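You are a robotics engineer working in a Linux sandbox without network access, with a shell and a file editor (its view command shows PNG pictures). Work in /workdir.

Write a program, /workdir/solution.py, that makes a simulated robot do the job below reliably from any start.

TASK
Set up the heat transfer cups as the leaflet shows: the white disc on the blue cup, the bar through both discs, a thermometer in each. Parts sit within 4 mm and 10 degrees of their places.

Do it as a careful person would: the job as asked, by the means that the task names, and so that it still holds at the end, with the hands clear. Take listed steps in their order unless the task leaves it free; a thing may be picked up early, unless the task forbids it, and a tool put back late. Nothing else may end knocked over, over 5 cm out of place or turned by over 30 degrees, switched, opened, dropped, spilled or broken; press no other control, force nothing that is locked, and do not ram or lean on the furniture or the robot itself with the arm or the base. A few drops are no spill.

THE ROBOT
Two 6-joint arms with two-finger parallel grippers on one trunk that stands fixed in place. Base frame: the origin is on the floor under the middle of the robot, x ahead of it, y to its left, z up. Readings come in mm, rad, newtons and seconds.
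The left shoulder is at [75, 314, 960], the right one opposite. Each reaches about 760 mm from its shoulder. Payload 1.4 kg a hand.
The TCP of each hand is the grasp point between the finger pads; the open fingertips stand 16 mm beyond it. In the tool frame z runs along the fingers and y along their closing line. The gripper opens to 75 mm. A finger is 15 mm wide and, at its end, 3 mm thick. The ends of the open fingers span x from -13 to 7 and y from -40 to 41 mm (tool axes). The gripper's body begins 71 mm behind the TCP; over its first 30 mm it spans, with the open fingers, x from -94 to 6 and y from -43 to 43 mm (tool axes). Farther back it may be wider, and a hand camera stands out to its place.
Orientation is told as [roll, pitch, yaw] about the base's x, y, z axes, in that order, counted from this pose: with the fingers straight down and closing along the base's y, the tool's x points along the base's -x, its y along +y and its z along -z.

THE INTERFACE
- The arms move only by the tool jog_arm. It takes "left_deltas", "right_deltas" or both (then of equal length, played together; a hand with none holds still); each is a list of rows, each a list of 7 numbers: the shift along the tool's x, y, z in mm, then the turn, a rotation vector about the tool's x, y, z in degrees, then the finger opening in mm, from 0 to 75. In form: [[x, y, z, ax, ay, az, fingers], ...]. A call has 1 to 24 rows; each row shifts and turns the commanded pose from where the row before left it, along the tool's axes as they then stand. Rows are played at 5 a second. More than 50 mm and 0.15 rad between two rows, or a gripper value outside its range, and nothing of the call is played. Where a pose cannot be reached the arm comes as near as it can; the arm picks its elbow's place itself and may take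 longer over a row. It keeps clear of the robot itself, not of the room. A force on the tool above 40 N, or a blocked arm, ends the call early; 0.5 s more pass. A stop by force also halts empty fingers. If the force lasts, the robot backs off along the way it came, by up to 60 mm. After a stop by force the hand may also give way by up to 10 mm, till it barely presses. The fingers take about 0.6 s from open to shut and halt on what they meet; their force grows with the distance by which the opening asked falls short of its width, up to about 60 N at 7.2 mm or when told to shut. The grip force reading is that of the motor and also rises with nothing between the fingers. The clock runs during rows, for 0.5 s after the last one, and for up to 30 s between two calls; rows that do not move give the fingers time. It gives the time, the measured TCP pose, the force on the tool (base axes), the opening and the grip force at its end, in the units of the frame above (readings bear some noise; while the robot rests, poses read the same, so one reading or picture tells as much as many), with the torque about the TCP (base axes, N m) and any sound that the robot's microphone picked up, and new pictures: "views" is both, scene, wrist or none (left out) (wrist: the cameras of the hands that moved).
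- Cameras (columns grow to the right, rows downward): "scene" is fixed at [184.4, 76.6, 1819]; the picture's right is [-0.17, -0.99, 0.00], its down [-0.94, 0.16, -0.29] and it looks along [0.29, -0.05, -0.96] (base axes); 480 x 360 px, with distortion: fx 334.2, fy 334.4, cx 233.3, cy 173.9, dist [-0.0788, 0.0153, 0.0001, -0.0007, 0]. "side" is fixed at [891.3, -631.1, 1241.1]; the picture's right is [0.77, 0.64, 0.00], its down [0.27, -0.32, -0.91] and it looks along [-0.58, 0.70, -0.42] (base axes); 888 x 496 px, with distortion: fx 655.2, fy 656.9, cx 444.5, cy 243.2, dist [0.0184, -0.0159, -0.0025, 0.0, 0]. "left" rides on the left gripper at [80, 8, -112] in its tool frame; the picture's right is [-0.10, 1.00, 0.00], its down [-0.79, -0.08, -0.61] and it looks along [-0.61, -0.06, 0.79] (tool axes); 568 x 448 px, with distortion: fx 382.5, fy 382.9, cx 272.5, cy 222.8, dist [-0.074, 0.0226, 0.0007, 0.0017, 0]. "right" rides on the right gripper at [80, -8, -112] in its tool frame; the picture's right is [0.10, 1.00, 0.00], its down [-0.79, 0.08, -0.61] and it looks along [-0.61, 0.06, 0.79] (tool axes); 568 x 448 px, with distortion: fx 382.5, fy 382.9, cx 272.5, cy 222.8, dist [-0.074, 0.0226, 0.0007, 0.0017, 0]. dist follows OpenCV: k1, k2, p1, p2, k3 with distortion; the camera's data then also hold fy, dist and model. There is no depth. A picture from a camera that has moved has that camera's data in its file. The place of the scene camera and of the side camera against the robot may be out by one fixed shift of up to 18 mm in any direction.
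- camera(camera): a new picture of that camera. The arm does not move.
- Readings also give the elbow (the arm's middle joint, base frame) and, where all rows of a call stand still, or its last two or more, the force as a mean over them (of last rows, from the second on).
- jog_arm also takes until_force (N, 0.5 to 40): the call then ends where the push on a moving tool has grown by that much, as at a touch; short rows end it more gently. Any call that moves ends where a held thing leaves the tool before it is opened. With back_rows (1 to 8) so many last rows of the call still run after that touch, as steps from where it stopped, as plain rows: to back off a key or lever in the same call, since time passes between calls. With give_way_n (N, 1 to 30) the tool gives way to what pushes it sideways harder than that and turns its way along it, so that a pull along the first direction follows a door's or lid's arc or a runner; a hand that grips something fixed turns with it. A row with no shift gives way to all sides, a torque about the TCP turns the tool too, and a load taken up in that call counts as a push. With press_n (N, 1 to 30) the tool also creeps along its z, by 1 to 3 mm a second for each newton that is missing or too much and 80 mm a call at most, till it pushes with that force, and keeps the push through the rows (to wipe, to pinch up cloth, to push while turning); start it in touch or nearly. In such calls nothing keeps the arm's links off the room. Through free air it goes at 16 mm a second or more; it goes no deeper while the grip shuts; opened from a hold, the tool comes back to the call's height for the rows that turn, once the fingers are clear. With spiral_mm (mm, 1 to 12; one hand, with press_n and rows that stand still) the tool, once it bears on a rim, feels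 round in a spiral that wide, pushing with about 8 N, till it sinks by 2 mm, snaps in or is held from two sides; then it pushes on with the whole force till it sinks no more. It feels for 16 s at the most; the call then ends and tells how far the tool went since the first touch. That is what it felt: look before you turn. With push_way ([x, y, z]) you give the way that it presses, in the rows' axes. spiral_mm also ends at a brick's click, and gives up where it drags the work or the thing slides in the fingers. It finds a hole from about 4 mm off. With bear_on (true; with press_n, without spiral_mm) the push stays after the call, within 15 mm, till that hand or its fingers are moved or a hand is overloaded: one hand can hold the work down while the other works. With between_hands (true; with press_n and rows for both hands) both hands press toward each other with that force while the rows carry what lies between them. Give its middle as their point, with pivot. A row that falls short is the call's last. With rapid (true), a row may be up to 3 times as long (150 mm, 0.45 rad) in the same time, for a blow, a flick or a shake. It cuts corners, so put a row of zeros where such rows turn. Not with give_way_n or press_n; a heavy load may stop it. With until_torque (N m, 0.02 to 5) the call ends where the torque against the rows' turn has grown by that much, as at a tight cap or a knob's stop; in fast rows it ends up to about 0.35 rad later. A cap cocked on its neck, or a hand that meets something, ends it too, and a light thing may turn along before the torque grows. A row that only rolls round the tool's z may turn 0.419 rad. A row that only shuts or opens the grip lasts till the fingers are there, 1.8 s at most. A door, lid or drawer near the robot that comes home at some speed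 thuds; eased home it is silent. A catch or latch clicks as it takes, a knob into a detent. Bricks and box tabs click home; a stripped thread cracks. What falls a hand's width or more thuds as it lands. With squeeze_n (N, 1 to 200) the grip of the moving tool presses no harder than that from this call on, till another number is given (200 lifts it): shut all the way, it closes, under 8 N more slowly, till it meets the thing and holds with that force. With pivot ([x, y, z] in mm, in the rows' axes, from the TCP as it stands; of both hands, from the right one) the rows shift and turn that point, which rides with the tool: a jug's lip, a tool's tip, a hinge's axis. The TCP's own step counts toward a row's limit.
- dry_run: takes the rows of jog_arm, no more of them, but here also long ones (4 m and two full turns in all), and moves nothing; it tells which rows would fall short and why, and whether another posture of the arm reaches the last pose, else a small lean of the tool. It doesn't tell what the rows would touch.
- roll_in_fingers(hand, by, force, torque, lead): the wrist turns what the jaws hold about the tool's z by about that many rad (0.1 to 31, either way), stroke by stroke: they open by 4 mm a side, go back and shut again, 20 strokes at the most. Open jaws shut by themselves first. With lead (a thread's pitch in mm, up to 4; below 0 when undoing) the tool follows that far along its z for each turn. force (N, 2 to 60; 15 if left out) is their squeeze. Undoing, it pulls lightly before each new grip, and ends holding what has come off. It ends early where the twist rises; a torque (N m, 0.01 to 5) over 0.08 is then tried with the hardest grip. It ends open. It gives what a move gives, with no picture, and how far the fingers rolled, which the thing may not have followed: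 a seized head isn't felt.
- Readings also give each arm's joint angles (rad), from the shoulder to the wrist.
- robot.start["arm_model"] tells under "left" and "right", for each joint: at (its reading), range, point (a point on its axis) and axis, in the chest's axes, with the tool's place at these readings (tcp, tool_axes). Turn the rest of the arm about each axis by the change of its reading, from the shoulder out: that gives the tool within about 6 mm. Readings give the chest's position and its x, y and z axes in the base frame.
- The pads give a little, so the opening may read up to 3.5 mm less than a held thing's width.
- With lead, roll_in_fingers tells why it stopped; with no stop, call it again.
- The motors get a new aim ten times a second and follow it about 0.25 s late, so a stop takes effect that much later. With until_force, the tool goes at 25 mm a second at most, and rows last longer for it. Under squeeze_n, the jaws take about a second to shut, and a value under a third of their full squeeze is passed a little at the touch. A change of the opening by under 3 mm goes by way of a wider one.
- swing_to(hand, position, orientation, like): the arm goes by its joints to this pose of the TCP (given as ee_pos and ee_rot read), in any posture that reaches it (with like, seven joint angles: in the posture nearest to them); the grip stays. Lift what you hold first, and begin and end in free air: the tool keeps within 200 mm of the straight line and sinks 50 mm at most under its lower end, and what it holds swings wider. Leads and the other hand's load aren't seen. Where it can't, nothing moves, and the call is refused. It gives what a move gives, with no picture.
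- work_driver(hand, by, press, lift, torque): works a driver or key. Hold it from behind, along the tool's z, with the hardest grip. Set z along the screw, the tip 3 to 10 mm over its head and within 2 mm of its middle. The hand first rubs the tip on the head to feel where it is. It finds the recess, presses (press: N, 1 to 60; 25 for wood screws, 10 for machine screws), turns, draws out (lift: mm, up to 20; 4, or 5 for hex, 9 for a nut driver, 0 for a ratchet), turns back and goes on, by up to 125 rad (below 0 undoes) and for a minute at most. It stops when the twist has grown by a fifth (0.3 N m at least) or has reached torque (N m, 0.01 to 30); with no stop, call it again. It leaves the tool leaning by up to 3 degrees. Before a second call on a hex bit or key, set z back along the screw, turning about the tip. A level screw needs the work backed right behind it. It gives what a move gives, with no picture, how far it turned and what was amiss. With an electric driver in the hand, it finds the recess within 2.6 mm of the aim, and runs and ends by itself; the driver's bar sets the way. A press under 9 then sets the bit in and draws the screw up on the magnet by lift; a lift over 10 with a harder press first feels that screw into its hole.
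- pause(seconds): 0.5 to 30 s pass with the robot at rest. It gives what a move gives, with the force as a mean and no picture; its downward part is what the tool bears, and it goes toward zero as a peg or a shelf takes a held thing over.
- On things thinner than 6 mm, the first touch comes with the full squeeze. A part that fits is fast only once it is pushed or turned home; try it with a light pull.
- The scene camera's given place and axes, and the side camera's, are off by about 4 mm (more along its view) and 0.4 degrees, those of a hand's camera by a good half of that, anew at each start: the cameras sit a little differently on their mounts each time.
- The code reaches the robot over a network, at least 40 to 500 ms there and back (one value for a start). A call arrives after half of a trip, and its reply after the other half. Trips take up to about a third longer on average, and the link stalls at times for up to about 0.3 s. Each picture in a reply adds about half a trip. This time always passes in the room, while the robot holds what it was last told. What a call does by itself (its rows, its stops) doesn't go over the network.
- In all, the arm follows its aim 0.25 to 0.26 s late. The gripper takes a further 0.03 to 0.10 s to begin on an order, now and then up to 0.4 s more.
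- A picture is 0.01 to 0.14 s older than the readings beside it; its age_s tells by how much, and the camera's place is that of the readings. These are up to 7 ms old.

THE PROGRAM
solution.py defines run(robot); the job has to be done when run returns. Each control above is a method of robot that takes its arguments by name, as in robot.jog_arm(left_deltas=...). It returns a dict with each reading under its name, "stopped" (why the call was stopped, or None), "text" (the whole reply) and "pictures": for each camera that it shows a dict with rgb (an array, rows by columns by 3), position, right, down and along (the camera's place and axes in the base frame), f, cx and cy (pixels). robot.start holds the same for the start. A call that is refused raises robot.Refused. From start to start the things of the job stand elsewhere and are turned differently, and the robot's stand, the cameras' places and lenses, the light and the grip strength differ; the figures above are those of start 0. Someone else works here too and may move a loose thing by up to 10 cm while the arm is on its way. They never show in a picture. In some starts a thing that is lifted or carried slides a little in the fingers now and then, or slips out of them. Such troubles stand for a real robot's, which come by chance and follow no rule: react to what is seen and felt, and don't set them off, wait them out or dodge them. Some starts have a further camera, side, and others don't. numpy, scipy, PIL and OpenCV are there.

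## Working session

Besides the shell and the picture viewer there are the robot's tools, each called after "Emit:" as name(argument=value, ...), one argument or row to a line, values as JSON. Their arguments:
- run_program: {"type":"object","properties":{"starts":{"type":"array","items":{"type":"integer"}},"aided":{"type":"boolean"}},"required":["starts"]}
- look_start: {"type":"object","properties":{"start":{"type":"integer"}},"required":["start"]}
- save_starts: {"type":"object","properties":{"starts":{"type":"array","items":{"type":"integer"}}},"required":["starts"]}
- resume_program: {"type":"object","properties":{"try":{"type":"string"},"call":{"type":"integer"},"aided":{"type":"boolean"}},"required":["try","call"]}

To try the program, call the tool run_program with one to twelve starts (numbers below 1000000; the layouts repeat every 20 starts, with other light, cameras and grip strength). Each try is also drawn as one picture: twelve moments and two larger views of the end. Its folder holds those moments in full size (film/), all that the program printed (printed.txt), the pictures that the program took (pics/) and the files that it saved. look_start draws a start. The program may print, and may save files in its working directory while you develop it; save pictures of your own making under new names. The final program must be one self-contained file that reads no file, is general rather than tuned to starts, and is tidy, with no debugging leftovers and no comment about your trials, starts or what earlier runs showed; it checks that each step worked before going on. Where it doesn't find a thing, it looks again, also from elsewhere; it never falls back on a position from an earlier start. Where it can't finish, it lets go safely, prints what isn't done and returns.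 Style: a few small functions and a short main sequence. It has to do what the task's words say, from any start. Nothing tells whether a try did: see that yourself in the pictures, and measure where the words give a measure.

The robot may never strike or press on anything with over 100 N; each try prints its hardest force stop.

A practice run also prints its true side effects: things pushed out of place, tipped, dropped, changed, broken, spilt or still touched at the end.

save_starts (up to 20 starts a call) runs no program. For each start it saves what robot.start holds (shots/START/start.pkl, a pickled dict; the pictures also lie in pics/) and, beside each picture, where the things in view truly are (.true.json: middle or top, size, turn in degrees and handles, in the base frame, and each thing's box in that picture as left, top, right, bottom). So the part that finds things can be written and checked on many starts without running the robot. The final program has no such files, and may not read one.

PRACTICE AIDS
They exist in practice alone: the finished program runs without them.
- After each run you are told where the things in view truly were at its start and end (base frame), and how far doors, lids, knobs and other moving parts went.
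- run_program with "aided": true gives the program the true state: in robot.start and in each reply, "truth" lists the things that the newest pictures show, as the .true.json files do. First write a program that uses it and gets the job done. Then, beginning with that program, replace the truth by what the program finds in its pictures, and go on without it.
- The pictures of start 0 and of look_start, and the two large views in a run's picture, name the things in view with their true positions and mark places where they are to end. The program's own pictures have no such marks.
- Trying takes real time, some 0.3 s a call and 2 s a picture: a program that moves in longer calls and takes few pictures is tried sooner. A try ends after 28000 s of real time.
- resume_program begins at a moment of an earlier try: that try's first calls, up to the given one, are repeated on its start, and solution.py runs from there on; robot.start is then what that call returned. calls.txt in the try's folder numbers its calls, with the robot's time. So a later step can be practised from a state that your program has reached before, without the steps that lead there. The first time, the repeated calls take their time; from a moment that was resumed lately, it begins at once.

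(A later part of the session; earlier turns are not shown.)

```bash
cd /workdir && cat src/k_hands.py src/m_main.py; cp -r src bak/src4
```

```text
# ---------------------------------------------------------------- taking a part

def home_in(arm, goal, tolerance):
    """Glides the tool to a pose, and again while it rests too far off."""
    for _ in range(4):
        arm.glide(goal, step=5, rest=2)
        if np.linalg.norm((goal - arm.pose())[:3, 3] * (1, 1, 0.5)) < tolerance:
            return


def holds(arm, part):
    return HOLDS[part.kind][2] < arm.opening < HOLDS[part.kind][3]


def take_hold(bench, arm, part):
    """Shuts the fingers, which centre the part and square it up."""
    arm.relax()
    arm.fingers(0)
    dev("grip", arm, part)
    if not holds(arm, part):
        back_off(arm, part)
        raise Trouble("the fingers missed the %s" % part.kind)
    held, middle = inv(arm.pose()) @ part.pose(), HOLDS[part.kind][0] * Z
    axis = held[:3, 0 if part.kind == "bar" else 2]
    turn = rot(np.cross(axis, unit(axis * (1, 0, 1)))) @ held[:3, :3]
    held = pose(turn, apply(held, middle[None])[0] * (1, 0, 1) - turn @ middle)
    bench.world.settle(part, arm, arm.pose() @ held, spread((1.5, 0.7, 1.5), (1, 2.5, 1.5)), pose(turn.T, middle))
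    if part.kind == "bar":
        bench.world.loosen(part, spread(0, (5, 0, 0)), pose(place=middle))
    bench.seats.pop(part, None)
    arm.load = part


def back_off(arm, part):
    """Opens the fingers and draws them back."""
    arm.fingers(open_width(part.kind))
    arm.load = None
    arm.glide(arm.pose() @ pose(place=-STANDOFF * Z), step=6)


def pick_up(bench, arm, part, grip):
    """Takes a part from where it stands."""
    bench.other(arm).park()
    arm.fingers(open_width(part.kind))
    back = pose(place=-STANDOFF * Z)
    arm.travel(inverse(arm.side, part.pose() @ grip @ back))
    for _ in range(3):
        before = part.pose()
        if part not in look(bench, arm, bench.around(part.point(), 110))[1] or bench.missing:
            raise Trouble("the %s or a neighbour is not where it was" % part.kind)
        if np.linalg.norm(rotvec(inv(before) @ part.pose())) > 15 * DEG:
            raise Trouble("the %s has been turned" % part.kind)
        if np.linalg.norm((part.pose() @ grip @ back - arm.pose())[:3, 3]) < 6:
            break
        arm.glide(part.pose() @ grip @ back)
    home_in(arm, part.pose() @ grip @ pose(place=-24 * Z), 2.5)
    home_in(arm, part.pose() @ grip, 1.8)
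    rise = rise_of(part)
    take_hold(bench, arm, part)
    arm.glide(shifted(arm.pose(), rise * Z), step=5)
    see_load(bench, arm, part)


def see_load(bench, arm, part):
    """Checks that a part is still held, and sees how it lies in the fingers and what is near it."""
    axes = pose(part.local[:3, :3].T, HOLDS[part.kind][0] * Z)
    if not holds(arm, part):
        raise Trouble("the %s has slipped out of the fingers" % part.kind)
    for sigma in (spread((0.7, 0.1, 0.7), (0.2, 1, 0.2)), spread((5, 0.5, 5), (1, 10, 5))):
        bench.world.loosen(part, sigma, axes)
        if part in look(bench, arm, bench.around(part.point(), 135))[1]:
            return


# ---------------------------------------------------------------- putting a part in

# For each part: how many side views it needs, the doubt and the miss that it allows (mm), and the lever of its turn.
CARE = {"sleeve": (0, 1.0, 1.2, 3), "white cup": (0, 0.8, 1.0, 3), "blue cup": (0, 0.8, 1.0, 3), "white disc": (1, 0.6, 0.8, 20),
        "black disc": (1, 0.6, 0.8, 20), "bar": (2, 0.7, 0.7, LEG), "thermometer": (2, 0.7, 0.7, 3)}
ASIDES = [(0, 0, 0), (0, 0, 0), (1.2, 0, 0), (-0.6, 1, 0), (-0.6, -1, 0)]


def miss_of(part, seat):
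    return part.point() - seat.pose()[:3, 3]


def doubt_of(bench, part, seat):
    return max(bench.world.doubt(part, *opening) for opening in seat.openings)


def over_mouth(arm, part, seat, height, aside):
    """The part's pose from which the shoulder alone lowers it by height into the middle of its opening."""
    angles = inverse(arm.side, shifted(seat.pose(seat.depth - 1), aside) @ inv(part.local))
    if not slack(angles - arm.offsets) > 0:
        raise Trouble("the %s's place is out of reach" % part.kind)
    angles[1] += (height + 1) / arm.rates(part.local)[2, 1]
    return forward(arm.side, angles) @ part.local


def glance(bench, part):
    """Each hand that is near a part looks at it from where it is; tells whether one of them saw it."""
    hands = [arm for arm in bench.arms if np.linalg.norm(arm.camera.point() - part.point()) < 450]
    return any([part in look(bench, arm, bench.around(part.point(), 135))[1] for arm in hands])


def watch(bench, arm, part, seat, bearings):
    """Lets the other hand see a held part's foot and its opening from a new side, if it can get there."""
    helper, tool = bench.other(arm), seat.pose() @ inv(part.local)
    points = [thing.point(point) + z * Z for thing, point in seat.openings for z in (2, 12, 30)]
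    ahead = [arm_solids(arm.side, angles, open_width(part.kind)) for angles in inverse(arm.side, np.array([tool, tool @ pose(place=-STANDOFF * Z)]))]
    view = vantage(bench, helper, points, 190, 35 * DEG, [part, seat.base],
                   lambda azimuth: sum(6 * np.cos(azimuth - old) ** 4 + 30 * np.cos(azimuth - old) ** 100 for old in bearings[-2:]),
                   np.nan_to_num(np.concatenate([bench.world.solids(but=[helper]), *ahead]), nan=1e3))
    if view is not None and np.abs(view - helper.angles()).max() > 3 * DEG:
        helper.travel(view)
        bearings.append(bearing(helper, points[0]))
        look(bench, helper, bench.around(points[0], 135))


def line_up(bench, arm, part, seat, attempt):
    """Brings a held part's foot just over its opening, as both hands' cameras see it."""
    views, doubt, tolerance, lever = CARE[part.kind] if seat.depth else (0, np.inf, 5, 3)
    weights, aside = np.array([1, 1, 1, 25, 25, lever]), ASIDES[attempt]
    arm.glide(shifted(arm.pose(), max(seat.depth + 10 - miss_of(part, seat)[2], 0) * Z), step=4, free=False)
    arm.glide(over_mouth(arm, part, seat, 11, aside) @ inv(part.local), step=5)
    arm.relax()
    see_load(bench, arm, part)
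    bearings = [] if part.kind in PLAY else [bearing(arm, part.point())]
    for turn in range(4):
        for count in range(1 if turn else 4):
            if (turn == 0 and count < max(views, attempt > 0)) or doubt_of(bench, part, seat) > doubt:
                watch(bench, arm, part, seat, bearings)
        if doubt_of(bench, part, seat) > 3 * doubt or bench.missing:
            raise Trouble("the %s and its place cannot be seen well" % part.kind)
        if not arm.trim(over_mouth(arm, part, seat, 5.5, aside), part.local, weights, tolerance * 1.3 ** turn, 6):
            return
        glance(bench, part)


def lower(arm, part, seat, height):
    """Lets a part down to a height over its seat, at first by the shoulder alone; stops if it is held up or pushed aside."""
    miss = miss_of(part, seat)
    wanted = miss[2]
    while height + 1 < miss[2] < wanted + 5.5 and np.linalg.norm(miss[:2]) < 7:
        entering = miss[2] > seat.depth - 4
        wanted = min(wanted, miss[2]) - (3.5 if entering else np.clip(wanted - 3, 3.5, 12))
        if entering:
            arm.follow([arm.angles() + np.eye(6)[1] * (wanted - miss[2]) / arm.rates(part.local)[2, 1]], rest=2, free=False)
        else:
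            arm.glide(seat.pose(wanted) @ inv(part.local), step=4, rest=2, free=wanted > 2)
        miss = miss_of(part, seat)
        dev("lower", arm, part, seat, wanted)
    return miss[2] < height + (2.8 if seat.depth else 8)


def put_in(bench, arm, part, seat):
    """Brings a held part to its seat, lets it down into it and lets go."""
    if not np.isfinite(choose_spin(bench, arm, part, seat)):
        raise Trouble("the %s cannot be brought to its place" % part.kind)
    bench.other(arm).park()
    arm.travel(inverse(arm.side, seat.pose(seat.depth + HOVER) @ inv(part.local)))
    see_load(bench, arm, part)
    for attempt in range(len(ASIDES)):
        if miss_of(part, seat)[2] > seat.depth - 15 or attempt == 3:
            line_up(bench, arm, part, seat, attempt)
        dev("hover", bench, arm, part, seat)
        entered = seat.depth < 50 or lower(arm, part, seat, 32)
        if entered and seat.depth > 50:
            glance(bench, part)
            bench.reseat()
            dev("hover", bench, arm, part, seat)
        home = entered and lower(arm, part, seat, 0)
        arm.relax()
        if home:
            bench.world.settle(part, seat.base if seat.depth else None, part.pose(), spread((1.2, 1.2, 2), (2.5, 2.5, 2)), pose(place=MIDDLES[part.kind]))
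            return back_off(arm, part)
        bench.reseat()
    arm.glide(shifted(arm.pose(), (seat.depth + HOVER - miss_of(part, seat)[2]) * Z), step=4, free=False)
    raise Trouble("the %s does not go in" % part.kind)


def in_place(part, seat):
    miss, turn = inv(seat.pose()) @ part.pose(), 6 * DEG if seat.facing else np.pi
    sideways = np.linalg.norm(apply(miss, MIDDLES[part.kind][None])[0, :2])
    return sideways < 3.5 and abs(miss[2, 3]) < 2.5 and tilt_of(miss) < 3.5 * DEG and abs(yaw_of(miss)) <= turn


def sits(bench, arm, part, seat):
    """Checks by pictures that a part which was let go is down in its seat."""
    seen, tried = [glance(bench, part)], []
    dev("placed", bench, part, seat)
    while not (any(seen) and in_place(part, seat)):
        if len(tried) == 2:
            return False
        tried.append(bearing(arm, part.point()))
        seen.append(part in inspect(bench, arm, part, unlike(tried))[1])
        dev("placed", bench, part, seat)
    return True


# ---------------------------------------------------------------- getting each step done

def deliver(bench, arm, part, seat):
    """Puts a held part into a seat and notes it there, once that has been seen."""
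    put_in(bench, arm, part, seat)
    if not seat.depth:
        bench.world.settle(part, None, upright(*part.point()[:2], TABLE, yaw_of(part.pose())), standing(3, 3))
    elif sits(bench, arm, part, seat):
        bench.seats[part] = seat
        bench.reseat()


def set_aside(bench, arm):
    """Stands a held part in the handiest empty place."""
    part = arm.load
    stops = sorted(stops_for(bench, part), key=lambda stop: choose_spin(bench, arm, part, stop))
    if not stops:
        raise Trouble("there is no room for the %s" % part.kind)
    deliver(bench, arm, part, stops[0])


def take_stock(bench):
    """Notes parts that have left the fingers, and finds again whatever has gone from its place."""
    for arm in bench.arms:
        if arm.load:
            arm.play(rest=1)
        if arm.load and not holds(arm, arm.load):
            bench.missing.add(arm.load)
            bench.world.settle(arm.load, None, NOWHERE, np.zeros(6))
            arm.load = None
    survey(bench)


def fit_part(bench, part, seat):
    """Gets a part into its seat, if need be by way of a stop and with several tries."""
    spurned, target, failures = [], seat, 0
    for _ in range(12):
        try:
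            take_stock(bench)
            if part.parent not in bench.arms:
                locate(bench, part)
                arm, grip, target = plan_move(bench, part, seat, spurned)
                spurned.append((arm, (part.pose() @ grip)[:3, 2]))
                pick_up(bench, arm, part, grip)
                failures = 0
            if failures < 2:
                deliver(bench, part.parent, part, target)
                spurned.clear()
            else:
                set_aside(bench, part.parent)
        except (Trouble, bench.robot.Refused) as trouble:
            dev("trouble", trouble)
            failures += 1
        if bench.seats.get(part) is seat:
            return
    raise Trouble("the %s could not be fitted" % part.kind)


# ---------------------------------------------------------------- the job

def steps_of(bench):
    """The leaflet's steps as (part, seat); the cold side is the holder's -x, the hot side its +x."""
    sleeves = sorted(bench.find("sleeve"), key=lambda sleeve: (inv(bench.holder.pose()) @ sleeve.pose())[0, 3])
    cups, discs = bench.find("white cup", "blue cup"), bench.find("black disc", "white disc")
    right = BASES[bench.nearest_arm(bench.find("block")[0].point()).side]
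    sides = sorted((0, 1), key=lambda i: -np.linalg.norm(bench.holder.point(WELLS[i]) - right))
    thermometers = sorted(bench.find("thermometer"), key=lambda thing: np.linalg.norm(thing.point() - right))
    return ([(sleeves[i], Seat([(bench.holder, WELLS[i])], 14)) for i in sides]
            + [(cups[i], Seat([(sleeves[i], 60 * Z)], 54)) for i in sides]
            + [(discs[i], Seat([(cups[i], 75 * Z)], 7.6, (bench.holder, np.pi * i))) for i in sides]
            + [(bench.find("bar")[0], Seat([(disc, SLOT) for disc in discs], CUP_FLOOR))]
            + [(thermometer, Seat([(discs[i], HOLE)], CUP_FLOOR)) for thermometer, i in zip(thermometers, sides)])


def run(robot):
    bench = Bench(robot)
    survey(bench)
    bench.places = [thing.point() for thing in bench.things[1:-3]]
    read_label(bench)
    for part, seat in steps_of(bench):
        fit_part(bench, part, seat)
    for arm in bench.arms:
        arm.park()
```

```bash
cd /workdir && cat devrun.py off.py chk.py t13.py t8.py st1.py st2.py mont.py
```

```text
"""development wrapper: logging, overlays, checkpoints"""
import sys,os,pickle,time,traceback
os.environ['OMP_NUM_THREADS']=os.environ['OPENBLAS_NUM_THREADS']='1'
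import core
from core import *
from dbg import draw,KIND
cv2.setNumThreads(1)
np.set_printoptions(precision=1,suppress=True,linewidth=170)
LOG=open('log.txt','w',buffering=1)
def say(*a): print(*a,file=LOG)
S=dict(calls=0,n=0,ms=[],t=0,truth=None,trims=[])
class Spy:
    def __init__(s,r): s.r=r; s.start=r.start; s.Refused=r.Refused
    def __getattr__(s,k):
        f=getattr(s.r,k)
        def g(**kw):
            S['calls']+=1; r=f(**kw); S['t']=r.get('time',S['t'])
            if r.get('truth'): S['truth']=r['truth']
            ex=[l for l in r['text'].split('\n') if l and not l.startswith(('left','right','chest','time','truth'))]
            if (ex and k!='camera' and not r['pictures']) or r.get('stopped') or 'sound' in r['text']: say('  TEXT',S['calls'],r.get('stopped'),ex)
            return r
        return g
class P(pickle.Pickler):
    def persistent_id(s,o): return 'robot' if isinstance(o,Spy) else None
def save(name,obj):
    with open(name,'wb') as f: P(f).dump(obj)
def load(name,robot=None):
    class U(pickle.Unpickler):
        def persistent_load(s,p): return robot
    return U(open(name,'rb')).load()
def rel(part,seat):
    D=inv(seat.pose())@part.pose(); return f'xyz {(part.pose()-seat.pose())[:3,3]} rot {rotvec(D)/DEG}'
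def short(k): return k[:2]+k[-3:-2] if ' ' in k else k[:3]
def desc(m): return ('' if m.ok else 'NO')+f'[{m.worth():.2f} s{m.surprise:.0f}] '+','.join(f'{short(t.kind)} {s/max(n,1):.2f}/{n:.0f}' for t,s,n in zip(m.things,m.scores,m.counts) if n>11)
def dev(t,*a):
    if t=='trim': S['trims'].append(np.linalg.norm(a[1])); return
    if S['trims'] and t not in('fit','match','miss'): say('   trim',np.array(S['trims'])); S['trims']=[]
    if t=='fit': a[0].debug=a[1:]
    elif t in('match','miss'): a[0].ok=t=='match'; S['ms'].append(a[0])
    elif t=='picture':
        b,pic=a; S['n']+=1; ms=[m for m in S['ms'] if m.counts.sum()>11]; S['ms']=[]
        cv2.imwrite(f'o{S["n"]:03d}.jpg',draw(pic,ms,2)[::-1,::-1] if pic.camera.parent else draw(pic,ms,2,True),[1,88])
        say(f'pic {S["n"]} c{S["calls"]} t{S["t"]:.0f}',getattr(pic.camera.parent,'side','scene'),' | '.join(map(desc,ms)))
    elif t=='slot': say(f'pic  slot {a[0].kind} {a[1]/DEG:.0f} {a[2]:.2f}/{a[3]:.2f}')
    elif t=='label': say('pic  label',a[0],len(a[1]),np.median(a[1],0) if len(a[1]) else '')
    elif t=='plan':
        part,arm,g,c,direct=a; say(f'PLAN {part.kind} {part.point()} yaw {yaw_of(part.pose())/DEG:.0f} {arm.side} pitch {np.degrees(np.arccos(-g[2,2])):.0f} cost {c:.1f}', 'direct' if direct else 'RELAY')
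    elif t=='grip':
        arm,part=a; say(f'  grip c{S["calls"]} opening {arm.opening} force',arm.reply[arm.side+'_gripper_force'],'point',apply(inv(arm.pose())@part.pose(),HOLDS[part.kind][0]*Z[None])[0])
    elif t=='hover':
        b,arm,part,seat=a; say(f'  hover c{S["calls"]}',rel(part,seat),f'sd {doubt_of(b,part,seat):.2f} point',apply(part.local,HOLDS[part.kind][0]*Z[None])[0])
    elif t=='lower':
        arm,part,seat,h=a; say(f'    lower {h:.1f}',rel(part,seat),'F',np.array(arm.reply[arm.side+'_contact_force']))
    elif t=='placed':
        say('PLACED',a[1].kind,rel(a[1],a[2]),'at',a[1].point())
        if S['truth']: say('   truth',[(x['centre'],x['foot_top_z'],x['yaw'],x.get('tilt')) for x in S['truth'] if KIND.get(x['name'])==a[1].kind])
    elif t=='trial': pass
    elif t=='before': save(f'b{S["n"]+1:03d}.pkl',(a[0],a[1].camera,a[2]))
    elif t=='trouble': say('TROUBLE',f'c{S["calls"]}',*a,'@',[f'{f.name}:{f.lineno}' for f in traceback.extract_tb(a[0].__traceback__)][1:])
    else: say(' ',t,*a)
core.dev=dev
def run(robot,resume=None,until=99):
    spy=Spy(robot); t0=time.time(); bench=None
    try:
        if resume: bench,steps,first,S['calls']=load(resume,spy)
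        else:
            bench=Bench(spy); survey(bench); bench.places=[t.point() for t in bench.things[1:-3]]; read_label(bench); steps=steps_of(bench); first=0
            say('FOUND',*[f'{short(t.kind)} {t.point()[:2]} {yaw_of(t.pose())/DEG:.0f};' for t in bench.things])
        for i in range(first,min(until,len(steps))):
            save(f'step{i}.pkl',(bench,steps,i,S['calls'])); say(f'=== STEP {i} after call {S["calls"]} t {S["t"]:.0f} real {time.time()-t0:.0f}')
            fit_part(bench,*steps[i])
        for arm in bench.arms: arm.park()
        print('done')
    except Exception as e:
        say(traceback.format_exc()); print('FAILED',repr(e)); save('fail.pkl',bench)
    print(f'real {time.time()-t0:.0f} cpu {time.process_time():.0f}')
"""offline replay of looks"""
import os,sys,glob,json,pickle
from dbg import *
import core
def load(name):
    class U(pickle.Unpickler):
        def persistent_load(s,p): return None
    return U(open(name,'rb')).load()
MS=[]
def dev(t,*a):
    if t=='fit': a[0].debug=a[1:]
    if t in('match','miss'): a[0].ok=t=='match'; MS.append(a[0])
core.dev=dev
def get(run,n):
    run=glob.glob(f'/workdir/runs/{run:03d}_*')[0] if isinstance(run,int) else glob.glob(f'/workdir/runs/{run}*')[0]
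    b,cam,things=load(f'{run}/b{n:03d}.pkl'); arm=cam.parent
    pic=Picture(arm.reply['pictures'][arm.side],cam); pic.cover(moved_solids(arm.pose(),hand_solids(arm.opening)))
    return b,arm,pic,things
def show(pic,ms,s=2): return draw(pic,ms,s)[::-1,::-1]
def desc(m): return ('' if m.ok else 'NO ')+f'[{m.worth():.2f} s{m.surprise:.0f}] '+', '.join(f'{t.kind} {s/max(n,1):.2f}/{n:.0f}' for t,s,n in zip(m.things,m.scores,m.counts) if n>11)
def relook(b,arm,pic,things):
    MS.clear(); arm.picture=lambda: pic; seen=look(b,arm,things)[1]; del arm.picture
    return [m for m in MS if m.counts.sum()>11]
"""stdin lines: name hx hy yaw | sle sle | whc | bli(x y yaw) | blc | whi(x y yaw) | bar(x y yaw) | the the"""
import sys,numpy as np
def check(l):
    n,*v=l.split(); v=list(map(float,v)); h=np.array(v[:2]); yaw=v[2]; a=np.radians(yaw); u=np.array([np.cos(a),np.sin(a)])
    e=lambda i,d: np.linalg.norm(np.array(v[i:i+2])-h-d*u); b=lambda i,d: min(e(i,d),e(i,-d)); w=lambda x,p: (x+p/2)%p-p/2
    r=dict(s1=b(3,55),wc=e(5,-55),bd=e(7,-55),s2=b(10,55),bc=e(12,55),wd=e(14,55),bar=e(17,0),t1=b(20,65),t2=b(22,65))
    print(n,' '.join(f'{k} {x:.1f}' for k,x in r.items()),'| turn',w(v[9]-yaw,360),w(v[16]-yaw-180,360),w(v[19]-yaw,180),'| MAX %.1f'%max(r.values()))
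for l in sys.stdin:
    if l.strip(): check(l)
from off import *
np.set_printoptions(precision=1,suppress=True,linewidth=170)
import sys
for run,n in [('015_start48',141),('015_start48',142),('015_start48',93),('015_start48',94),('015_start45',105),('015_start45',106)]:
    b,arm,pic,things=get(run,n); p=arm.load; L0=p.local.copy()
    ms=relook(b,arm,pic,things)
    sw=lambda L: np.degrees(np.arctan2(L[0,2],-L[2,2]))
    print(run,n,'swing',round(sw(L0),1),'->',round(sw(p.local),1),'pt',apply(L0,184*Z[None])[0],apply(p.local,184*Z[None])[0],'sd',np.sqrt(b.world.cov[p.span,p.span].diagonal()[3:5].sum())/DEG,[desc(m) for m in ms])
    if n in(141,105):
        m=[m for m in ms if p in m.things][0]; e,px,no,of,me=m.debug
        e=np.vstack(e); r=np.hypot(e[:,0],e[:,1])
        for z0 in range(0,200,20):
            k=(e[:,2]>=z0)&(e[:,2]<z0+20)&(r<4)&(me>.3)
            if k.any(): print('  z',z0,k.sum(),of[k&(no[:,0]>0)].mean().round(2),of[k&(no[:,0]<0)].mean().round(2))
        cv2.imwrite(f'v/p{n}.png',show(pic,ms,4)[600:1800,800:1600])
# offline planning check on true layouts
from dbg import *
import core,tr,sys
class R: pass
def bench_of(i):
    r=R(); r.start=pickle.load(open(f'shots/{i}/start.pkl','rb')); b=Bench(r); T=tr.things(i); used=set()
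    pic=Picture(r.start['pictures']['scene'],b.scene); spot(b.world,pic,b.things[0])
    for th in b.things[1:-3]:
        t=[k for k,t in enumerate(T) if KIND.get(t['name'])==th.kind and k not in used][0]; used.add(t); b.world.settle(th,None,true_pose(T[t]),standing(1,1))
    b.places=[t.point() for t in b.things[1:-3]]
    b.missing=set()
    for a in b.arms: a.joints=PARKING[a.side]
    return b
if __name__=='__main__':
  for i in map(int,sys.argv[1:]):
    b=bench_of(i); out=f'{i}'; t0=time.time()
    def dev(t,*a):
        global out
        if t=='plan':
            z=a[2][:3,2]; out+=f' {a[0].kind[:2]}{a[0].kind[-3]}:{a[1].side[0]}{np.degrees(np.arccos(-z[2])):.0f}/{a[3]:.0f}'+('' if a[4] else 'R')
    core.dev=dev
    for part,seat in steps_of(b):
        try:
            for k in range(4):
                arm,g,tg=plan_move(b,part,seat,[]); b.world.settle(part,tg.base if tg.depth else None,tg.pose(),np.zeros(6)); b.seats.pop(part,None)
                if tg.depth: b.seats[part]=tg
                if tg is seat: break
        except Trouble as e: out+=f' {part.kind}:XX'; b.world.settle(part,None,seat.pose(),np.zeros(6))
    print(out,f'{time.time()-t0:.0f}s',flush=True)
import re,glob,sys
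for f in sorted(glob.glob(f'runs/{sys.argv[1]}*/log.txt')):
    out=[];cur=None
    for l in open(f):
        if l.startswith('PLAN'): w=l.split(); kind=l[5:l.index('[')].strip(); side=re.search('(left|right) pitch (\d+)',l); out.append(f'\n {kind[:9]:9s} {side[1][0]}{side[2]:>2s}')
        m=re.match(r'\s+(hover c\d+|lower \S+) xyz \[(.*?)\]',l)
        if m:
            x,y,z=map(float,m[2].split())
            if m[1][0]=='h': out.append(f' |{z:.0f}')
            else: out.append(f' {z-float(m[1].split()[1]):.0f}' if not (out[-1].strip().lstrip('-').isdigit() and False) else '')
        if l.startswith('TROUBLE'): out.append(' T')
    print(f[5:16],''.join(out))
import re,glob,sys,collections,numpy as np
sh=collections.defaultdict(list); su=collections.defaultdict(list)
for f in sorted(glob.glob(f'runs/{sys.argv[1]}*/log.txt')):
    if 'start44' in f: continue
    for l in open(f):
        m=re.match(r'pic (\d+) c\d+ t\d+ (left|right) (.*)',l)
        if not m: continue
        for g in m[3].split(' | '):
            h=re.match(r'(NO)?\[(\S+) s(\d+)\] (.*)',g)
            if not h or not h[4]: continue
            th=[(t.split()[0],*map(float,t.split()[1].split('/'))) for t in h[4].split(',')]
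            for k,s,n in th:
                if n>60: sh[k,bool(h[1])].append((s*n/(n+12),f[9:16],m[1]))
            if not h[1]: su[th[0][0],len(th)>1].append((int(h[3]),f[9:16],m[1]))
for k in sorted(sh): v=sorted(sh[k]); print(k,len(v),np.percentile([x[0] for x in v],[1,5,25,50,90]).round(2),[(round(a,2),b,c) for a,b,c in (v[-4:] if k[1] else v[:4])])
for k in sorted(su): v=sorted(su[k]); print(k,len(v),np.percentile([x[0] for x in v],[50,90,97,99]).round(0),v[-4:])
import sys,cv2,numpy as np
def mont(ims,out='v/a.png',cols=3,scale=1):
    ims=[cv2.imread(i) if isinstance(i,str) else i for i in ims]
    if scale!=1: ims=[cv2.resize(i,None,fx=scale,fy=scale,interpolation=cv2.INTER_CUBIC if scale>1 else cv2.INTER_AREA) for i in ims]
    h=max(i.shape[0] for i in ims); w=max(i.shape[1] for i in ims); cols=min(cols,len(ims)); rows=-(-len(ims)//cols)
    M=np.zeros((rows*h,cols*w,3),np.uint8)
    for k,i in enumerate(ims): M[k//cols*h:k//cols*h+i.shape[0],k%cols*w:k%cols*w+i.shape[1]]=i
    cv2.imwrite(out,M)
if __name__=='__main__': mont(sys.argv[3:],cols=int(sys.argv[1]),scale=float(sys.argv[2]))
```

```bash
cd /workdir && export OMP_NUM_THREADS=1 OPENBLAS_NUM_THREADS=1; python st2.py 015 | cut -c1-230; python st1.py 015_start4[015] | cut -c1-220; nproc; free -g | head -2; df -h /workdir | tail -1
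```

```text
('bar', False) 389 [0.43 0.47 0.54 0.58 0.69] [(0.37, 'start49', '112'), (0.4, 'start49', '113'), (0.41, 'start55', '197'), (0.42, 'start49', '122')]
('blc', False) 186 [0.42 0.49 0.58 0.67 0.83] [(0.41, 'start55', '152'), (0.41, 'start48', '70'), (0.42, 'start49', '56'), (0.43, 'start49', '67')]
('blc', True) 1 [0.3 0.3 0.3 0.3 0.3] [(0.3, 'start49', '46')]
('bli', False) 430 [0.5  0.55 0.63 0.69 0.85] [(0.42, 'start52', '71'), (0.44, 'start50', '14'), (0.44, 'start55', '166'), (0.48, 'start51', '111')]
('bli', True) 1 [0.03 0.03 0.03 0.03 0.03] [(0.03, 'start47', '45')]
('blo', False) 69 [0.73 0.77 0.79 0.82 0.85] [(0.7, 'start52', '20'), (0.75, 'start41', '126'), (0.75, 'start52', '75'), (0.77, 'start40', '39')]
('hol', False) 900 [0.59 0.65 0.72 0.77 0.85] [(0.55, 'start41', '46'), (0.56, 'start45', '74'), (0.56, 'start41', '45'), (0.56, 'start41', '54')]
('sle', False) 1356 [0.46 0.51 0.61 0.67 0.77] [(0.4, 'start55', '234'), (0.42, 'start41', '66'), (0.43, 'start55', '130'), (0.45, 'start41', '60')]
('sta', False) 62 [0.73 0.75 0.82 0.84 0.87] [(0.72, 'start55', '170'), (0.73, 'start50', '77'), (0.73, 'start50', '98'), (0.75, 'start48', '76')]
('the', False) 608 [0.43 0.47 0.56 0.61 0.74] [(0.26, 'start45', '152'), (0.39, 'start51', '96'), (0.4, 'start55', '227'), (0.41, 'start55', '198')]
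('the', True) 33 [0.04 0.04 0.09 0.12 0.21] [(0.21, 'start48', '165'), (0.22, 'start48', '159'), (0.22, 'start48', '146'), (0.26, 'start48', '145')]
('whc', False) 237 [0.45 0.5  0.68 0.76 0.87] [(0.43, 'start45', '82'), (0.44, 'start49', '51'), (0.45, 'start51', '58'), (0.45, 'start49', '53')]
('whi', False) 712 [0.44 0.52 0.62 0.73 0.84] [(0.4, 'start41', '50'), (0.41, 'start41', '52'), (0.42, 'start41', '46'), (0.42, 'start41', '47')]
('whi', True) 3 [0.35 0.35 0.36 0.37 0.4 ] [(0.35, 'start55', '136'), (0.37, 'start55', '101'), (0.41, 'start41', '45')]
('bar', False) 115 [ 2.  7. 15. 19.] [(16, 'start40', '90'), (16, 'start55', '175'), (19, 'start52', '22'), (24, 'start55', '174')]
('bar', True) 6 [ 6. 14. 17. 18.] [(5, 'start49', '125'), (7, 'start49', '104'), (9, 'start48', '138'), (19, 'start55', '243')]
('blc', False) 104 [1. 5. 6. 8.] [(6, 'start48', '36'), (7, 'start45', '7'), (8, 'start47', '43'), (11, 'start49', '40')]
('blc', True) 2 [6. 7. 7. 7.] [(5, 'start55', '141'), (7, 'start55', '94')]
('bli', False) 209 [0. 3. 5. 7.] [(7, 'start47', '47'), (7, 'start49', '4'), (8, 'start51', '34'), (13, 'start47', '48')]
('bli', True) 3 [3. 7. 8. 8.] [(2, 'start48', '143'), (3, 'start45', '122'), (8, 'start47', '112')]
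('blo', False) 8 [2. 2. 2. 2.] [(2, 'start46', '36'), (2, 'start49', '57'), (2, 'start51', '44'), (2, 'start55', '138')]
('blo', True) 76 [ 3. 12. 18. 32.] [(16, 'start51', '77'), (18, 'start41', '69'), (28, 'start46', '96'), (44, 'start40', '96')]
('hol', False) 133 [2. 5. 6. 9.] [(7, 'start51', '2'), (9, 'start47', '47'), (9, 'start50', '2'), (11, 'start46', '3')]
('hol', True) 845 [ 6. 15. 22. 31.] [(39, 'start41', '50'), (39, 'start49', '81'), (50, 'start52', '35'), (66, 'start45', '152')]
('sle', False) 241 [ 2.  9. 23. 35.] [(34, 'start55', '19'), (36, 'start40', '11'), (39, 'start47', '16'), (40, 'start49', '11')]
('sle', True) 3 [ 8. 15. 16. 17.] [(1, 'start55', '39'), (8, 'start40', '42'), (17, 'start55', '43')]
('sta', False) 30 [ 4. 11. 16. 19.] [(11, 'start52', '96'), (12, 'start46', '18'), (15, 'start46', '66'), (21, 'start40', '87')]
('sta', True) 56 [ 2.  5. 10. 15.] [(7, 'start52', '61'), (8, 'start48', '76'), (14, 'start55', '170'), (17, 'start46', '64')]
('the', False) 413 [ 1.  7. 14. 19.] [(21, 'start49', '110'), (22, 'start41', '85'), (29, 'start45', '108'), (39, 'start55', '226')]
('the', True) 9 [5. 7. 9. 9.] [(5, 'start49', '85'), (7, 'start48', '91'), (7, 'start48', '92'), (9, 'start55', '187')]
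('whc', False) 132 [ 1.  6.  9. 13.] [(9, 'start50', '98'), (12, 'start47', '30'), (14, 'start50', '14'), (14, 'start50', '77')]
('whi', False) 343 [ 1.  3.  7. 10.] [(11, 'start52', '43'), (17, 'start40', '64'), (20, 'start41', '49'), (43, 'start55', '143')]
('whi', True) 27 [ 4. 11. 19. 22.] [(10, 'start51', '106'), (12, 'start47', '125'), (18, 'start45', '118'), (23, 'start45', '150')]
015_start40 
 sleeve    l24 |19 3 5 3 6 |20 3 5 5 7 |23 2 3 4 6 |20 3 6 |22 2 -1 3 6 T |19 -2 2 5 8 |21 0 0 1 4 2 1 5 7
 sleeve    l16 |20 0 -1 3 4 0 1
 blue cup  r40 |62 3 5 2 5 5 5 3 |24 0 1 2 5 8
 white cup l20 |59 -1 0 3 -1 1 |30 -0 -2 -0
 white dis r16 |12 0 1 1 2
 white dis l24 |14 -2 -1 1 2
 black dis l16 |12 -2 -1 1
 bar       r52 |87 1 2 -1 1 -1 -2 1 |26 1 -0 2 6
 thermomet r68 |88 -1 -2 0 -0 -1 0 |28 0 1 0
 thermomet r88 T |88 1 -1 -0 -0 0 -0 1 |25 1 0 3 5
015_start41 
 sleeve    l20 |20 -1 3 4 6 |21 3 -0 2 5 7 |19 -0 -0 1 -0 0
 sleeve    l16 |20 1 1 2 4 0 1
 blue cup  l24 |62 -1 3 4 -1 2 0 |22 2 1 0
 white cup l16 |59 0 1 2 -0 -0 |24 1 1 0
 white dis r48 |13 2 1 2 1
 black dis l16 |12 1 2 3 3
 bar       l55 |88 -1 -1 0 0 -1 -1 |28 1 0 0
 thermomet r56 |91 0 3 2 3 6 |87 2 5 5 9 T |85 -2 2 4 2 3 -1 |27 -2 1 3
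 thermomet r68 |89 -6 3 1 -2 0 -1 0 |23 0 0 1
015_start45 
 sleeve    l16 |21 -0 1 1 3 6 |20 2 1 2 5 8 |22 1 -1 1 4 3 1
 sleeve    l20 |19 -1 2 3 6 |21 0 0 3 4 6 |20 0 0 2 3 -2
 blue cup  l28 |59 2 1 3 -0 -2 |32 2 0 1 1
 white cup l16 |60 -1 3 4 7 |60 2 -0 -0 -1 0 |24 -1 2 3 6
 white dis r12 |12 -0 -0 0
 white dis l28 |13 -2 -2 2
 black dis l16 |13 -2 -2 2
 bar       r38 |88 3 2 3 4 1 6 |57 2 0 1 |22 -1 0 1
 thermomet r52 T T |88 1 3 1 -2 0 4 1 |29 1 0 0 3
 thermomet l32 |89 -1 1 4 -1 -1 0 -2 1 |26 -1 -1 3
 thermomet r36 |87 2 -1 3 1 -2 1 2 0 |23 2 -0 2 6
1
               total        used        free      shared  buff/cache   available
Mem:               3           0           3           0           0           3
/dev/vda        252G  6.4G   75G   8% //workdir/st1.py:5: SyntaxWarning: invalid escape sequence '\d'
  if l.startswith('PLAN'): w=l.split(); kind=l[5:l.index('[')].strip(); side=re.search('(left|right) pitch (\d+)',l); out.append(f'\n {kind[:9]:9s} {side[1][0]}{side[2]:>2s}')
```

```bash
cd /workdir; diff -r src bak/src4 && echo same; sed -n '/STEP 0/,/STEP 1/p' runs/015_start40/log.txt | grep -E 'hover|lower' | cut -c1-130 | head -48
```

```text
same
  hover c43 xyz [ 1.8 -1.3 18.8] rot [ 0.2 -1.1 -1. ] sd 0.44 point [-4.6 -0.   3.5]
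    lower 15.3 xyz [ 1.7 -0.6 18.2] rot [ 0.3 -1.  -0.9] F [-1.3  0.2  1.9]
    lower 11.8 xyz [ 1.1 -0.2 16.5] rot [ 0.2 -0.8 -1. ] F [-1.2  1.2  1.2]
    lower 8.3 xyz [-0.8  0.5 10.9] rot [ 0.3 -0.2 -1.1] F [-2.8  1.7  0.9]
    lower 4.8 xyz [-0.9  0.3 10.8] rot [ 0.3 -0.2 -1.1] F [-0.4  0.   0.5]
  hover c60 xyz [ 1.8 -1.  19.8] rot [ 0.1 -0.7 -0.9] sd 0.23 point [-3.7  0.1  2.1]
    lower 16.3 xyz [ 1.4 -0.9 19. ] rot [ 0.1 -0.6 -0.9] F [ 0.4 -0.1  1.1]
    lower 12.8 xyz [ 1.  -0.7 17.9] rot [ 0.1 -0.5 -0.9] F [-1.4  0.9  0.5]
    lower 9.3 xyz [-0.6 -0.2 14.4] rot [ 0.2 -0.1 -0.9] F [-0.5  0.3 -0.2]
    lower 5.8 xyz [-0.9  0.  12.4] rot [ 0.2  0.1 -0.7] F [-1.4 -0.4  1.6]
  hover c73 xyz [ 4.3 -1.  23.2] rot [ 0.3 -1.1 -1.5] sd 0.26 point [-3.7  0.1  2.5]
    lower 19.7 xyz [ 3.6 -0.8 22.2] rot [ 0.3 -1.  -1.5] F [-0.4  0.   0.5]
    lower 16.2 xyz [ 1.6  0.3 18.8] rot [ 0.3 -0.3 -1.4] F [-1.8  1.   0.4]
    lower 12.7 xyz [-0.3  1.4 16.4] rot [ 0.4  0.1 -1.4] F [0.1 0.  0.4]
    lower 9.2 xyz [-0.5  1.6 15.2] rot [ 0.4  0.2 -1.4] F [-0.2 -0.2  0.6]
  hover c82 xyz [ 1.4 -0.3 20.4] rot [-0.1 -1.1 -0.3] sd 0.52 point [-4.1  0.   3.3]
    lower 16.9 xyz [ 1.2  0.2 19.5] rot [-0.1 -1.  -0.3] F [-1.3  0.5  0.1]
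    lower 13.4 xyz [ 0.8  0.3 19. ] rot [-0.  -0.9 -0.3] F [ 0.8 -0.7  0.8]
  hover c95 xyz [ 2.2 -2.7 21.5] rot [-0.7 -0.9  1.4] sd 0.23 point [-3.6  0.1  2.5]
    lower 18.0 xyz [ 1.2 -2.3 20.3] rot [-0.7 -0.8  1.4] F [0.5 0.  0.8]
    lower 14.5 xyz [-2.4 -0.6 13.8] rot [-0.7  0.3  1.3] F [-1.5  1.1  1. ]
    lower 10.3 xyz [-2.6 -0.4 13.3] rot [-0.7  0.3  1.3] F [ 0.4 -0.5  1.3]
    lower 6.8 xyz [-2.9 -0.  12.6] rot [-0.7  0.4  1.4] F [-1.2  0.6  1.6]
  hover c112 xyz [ 1.5 -0.9 19.1] rot [-0.1 -0.6 -0.2] sd 0.42 point [-4.3  0.   3.7]
    lower 15.6 xyz [-1.5  0.4 13.2] rot [-0.   0.3 -0.1] F [-2.5  1.7  0.5]
    lower 9.7 xyz [-1.7  0.6 11.9] rot [-0.1  0.5 -0.1] F [-2.1  2.1  2.3]
    lower 6.2 xyz [-1.9  0.1 11.5] rot [-0.1  0.5 -0.2] F [-2.1  2.   2.5]
    lower 2.7 xyz [-0.9 -0.  10.5] rot [-0.1  0.3 -0.2] F [-2.2  1.   2.7]
  hover c127 xyz [ 2.2 -1.1 21.4] rot [-0.2 -0.7  0.1] sd 0.24 point [-3.4  0.1  2.4]
    lower 17.9 xyz [ 1.2 -0.4 18.3] rot [-0.1 -0.3  0.1] F [-1.5  0.7  0.9]
    lower 14.4 xyz [-0.3  0.3 14.7] rot [-0.   0.1  0.1] F [-1.3  0.8  0.9]
    lower 10.9 xyz [-1.4  0.9 11.6] rot [-0.   0.5  0.1] F [-1.   1.3  0.8]
    lower 7.4 xyz [-1.4  0.9 11.4] rot [-0.   0.5  0.1] F [-0.4  0.4  1.2]
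    lower 3.9 xyz [-0.2  0.7  6.1] rot [-0.1  0.5  0.1] F [-1.2 -0.4  1.1]
    lower 0.4 xyz [ 0.7 -1.4  1. ] rot [-0.   0.1  0.1] F [1.3 0.6 5.7]
    lower -3.1 xyz [2.5 0.4 2.3] rot [ 0.1 -0.4  0.2] F [ 3.6 -1.3  1.3]
    lower -6.6 xyz [ 0.9 -2.   0.7] rot [-0.1 -0.3 -0.1] F [-2.4  1.2  5.6]
```

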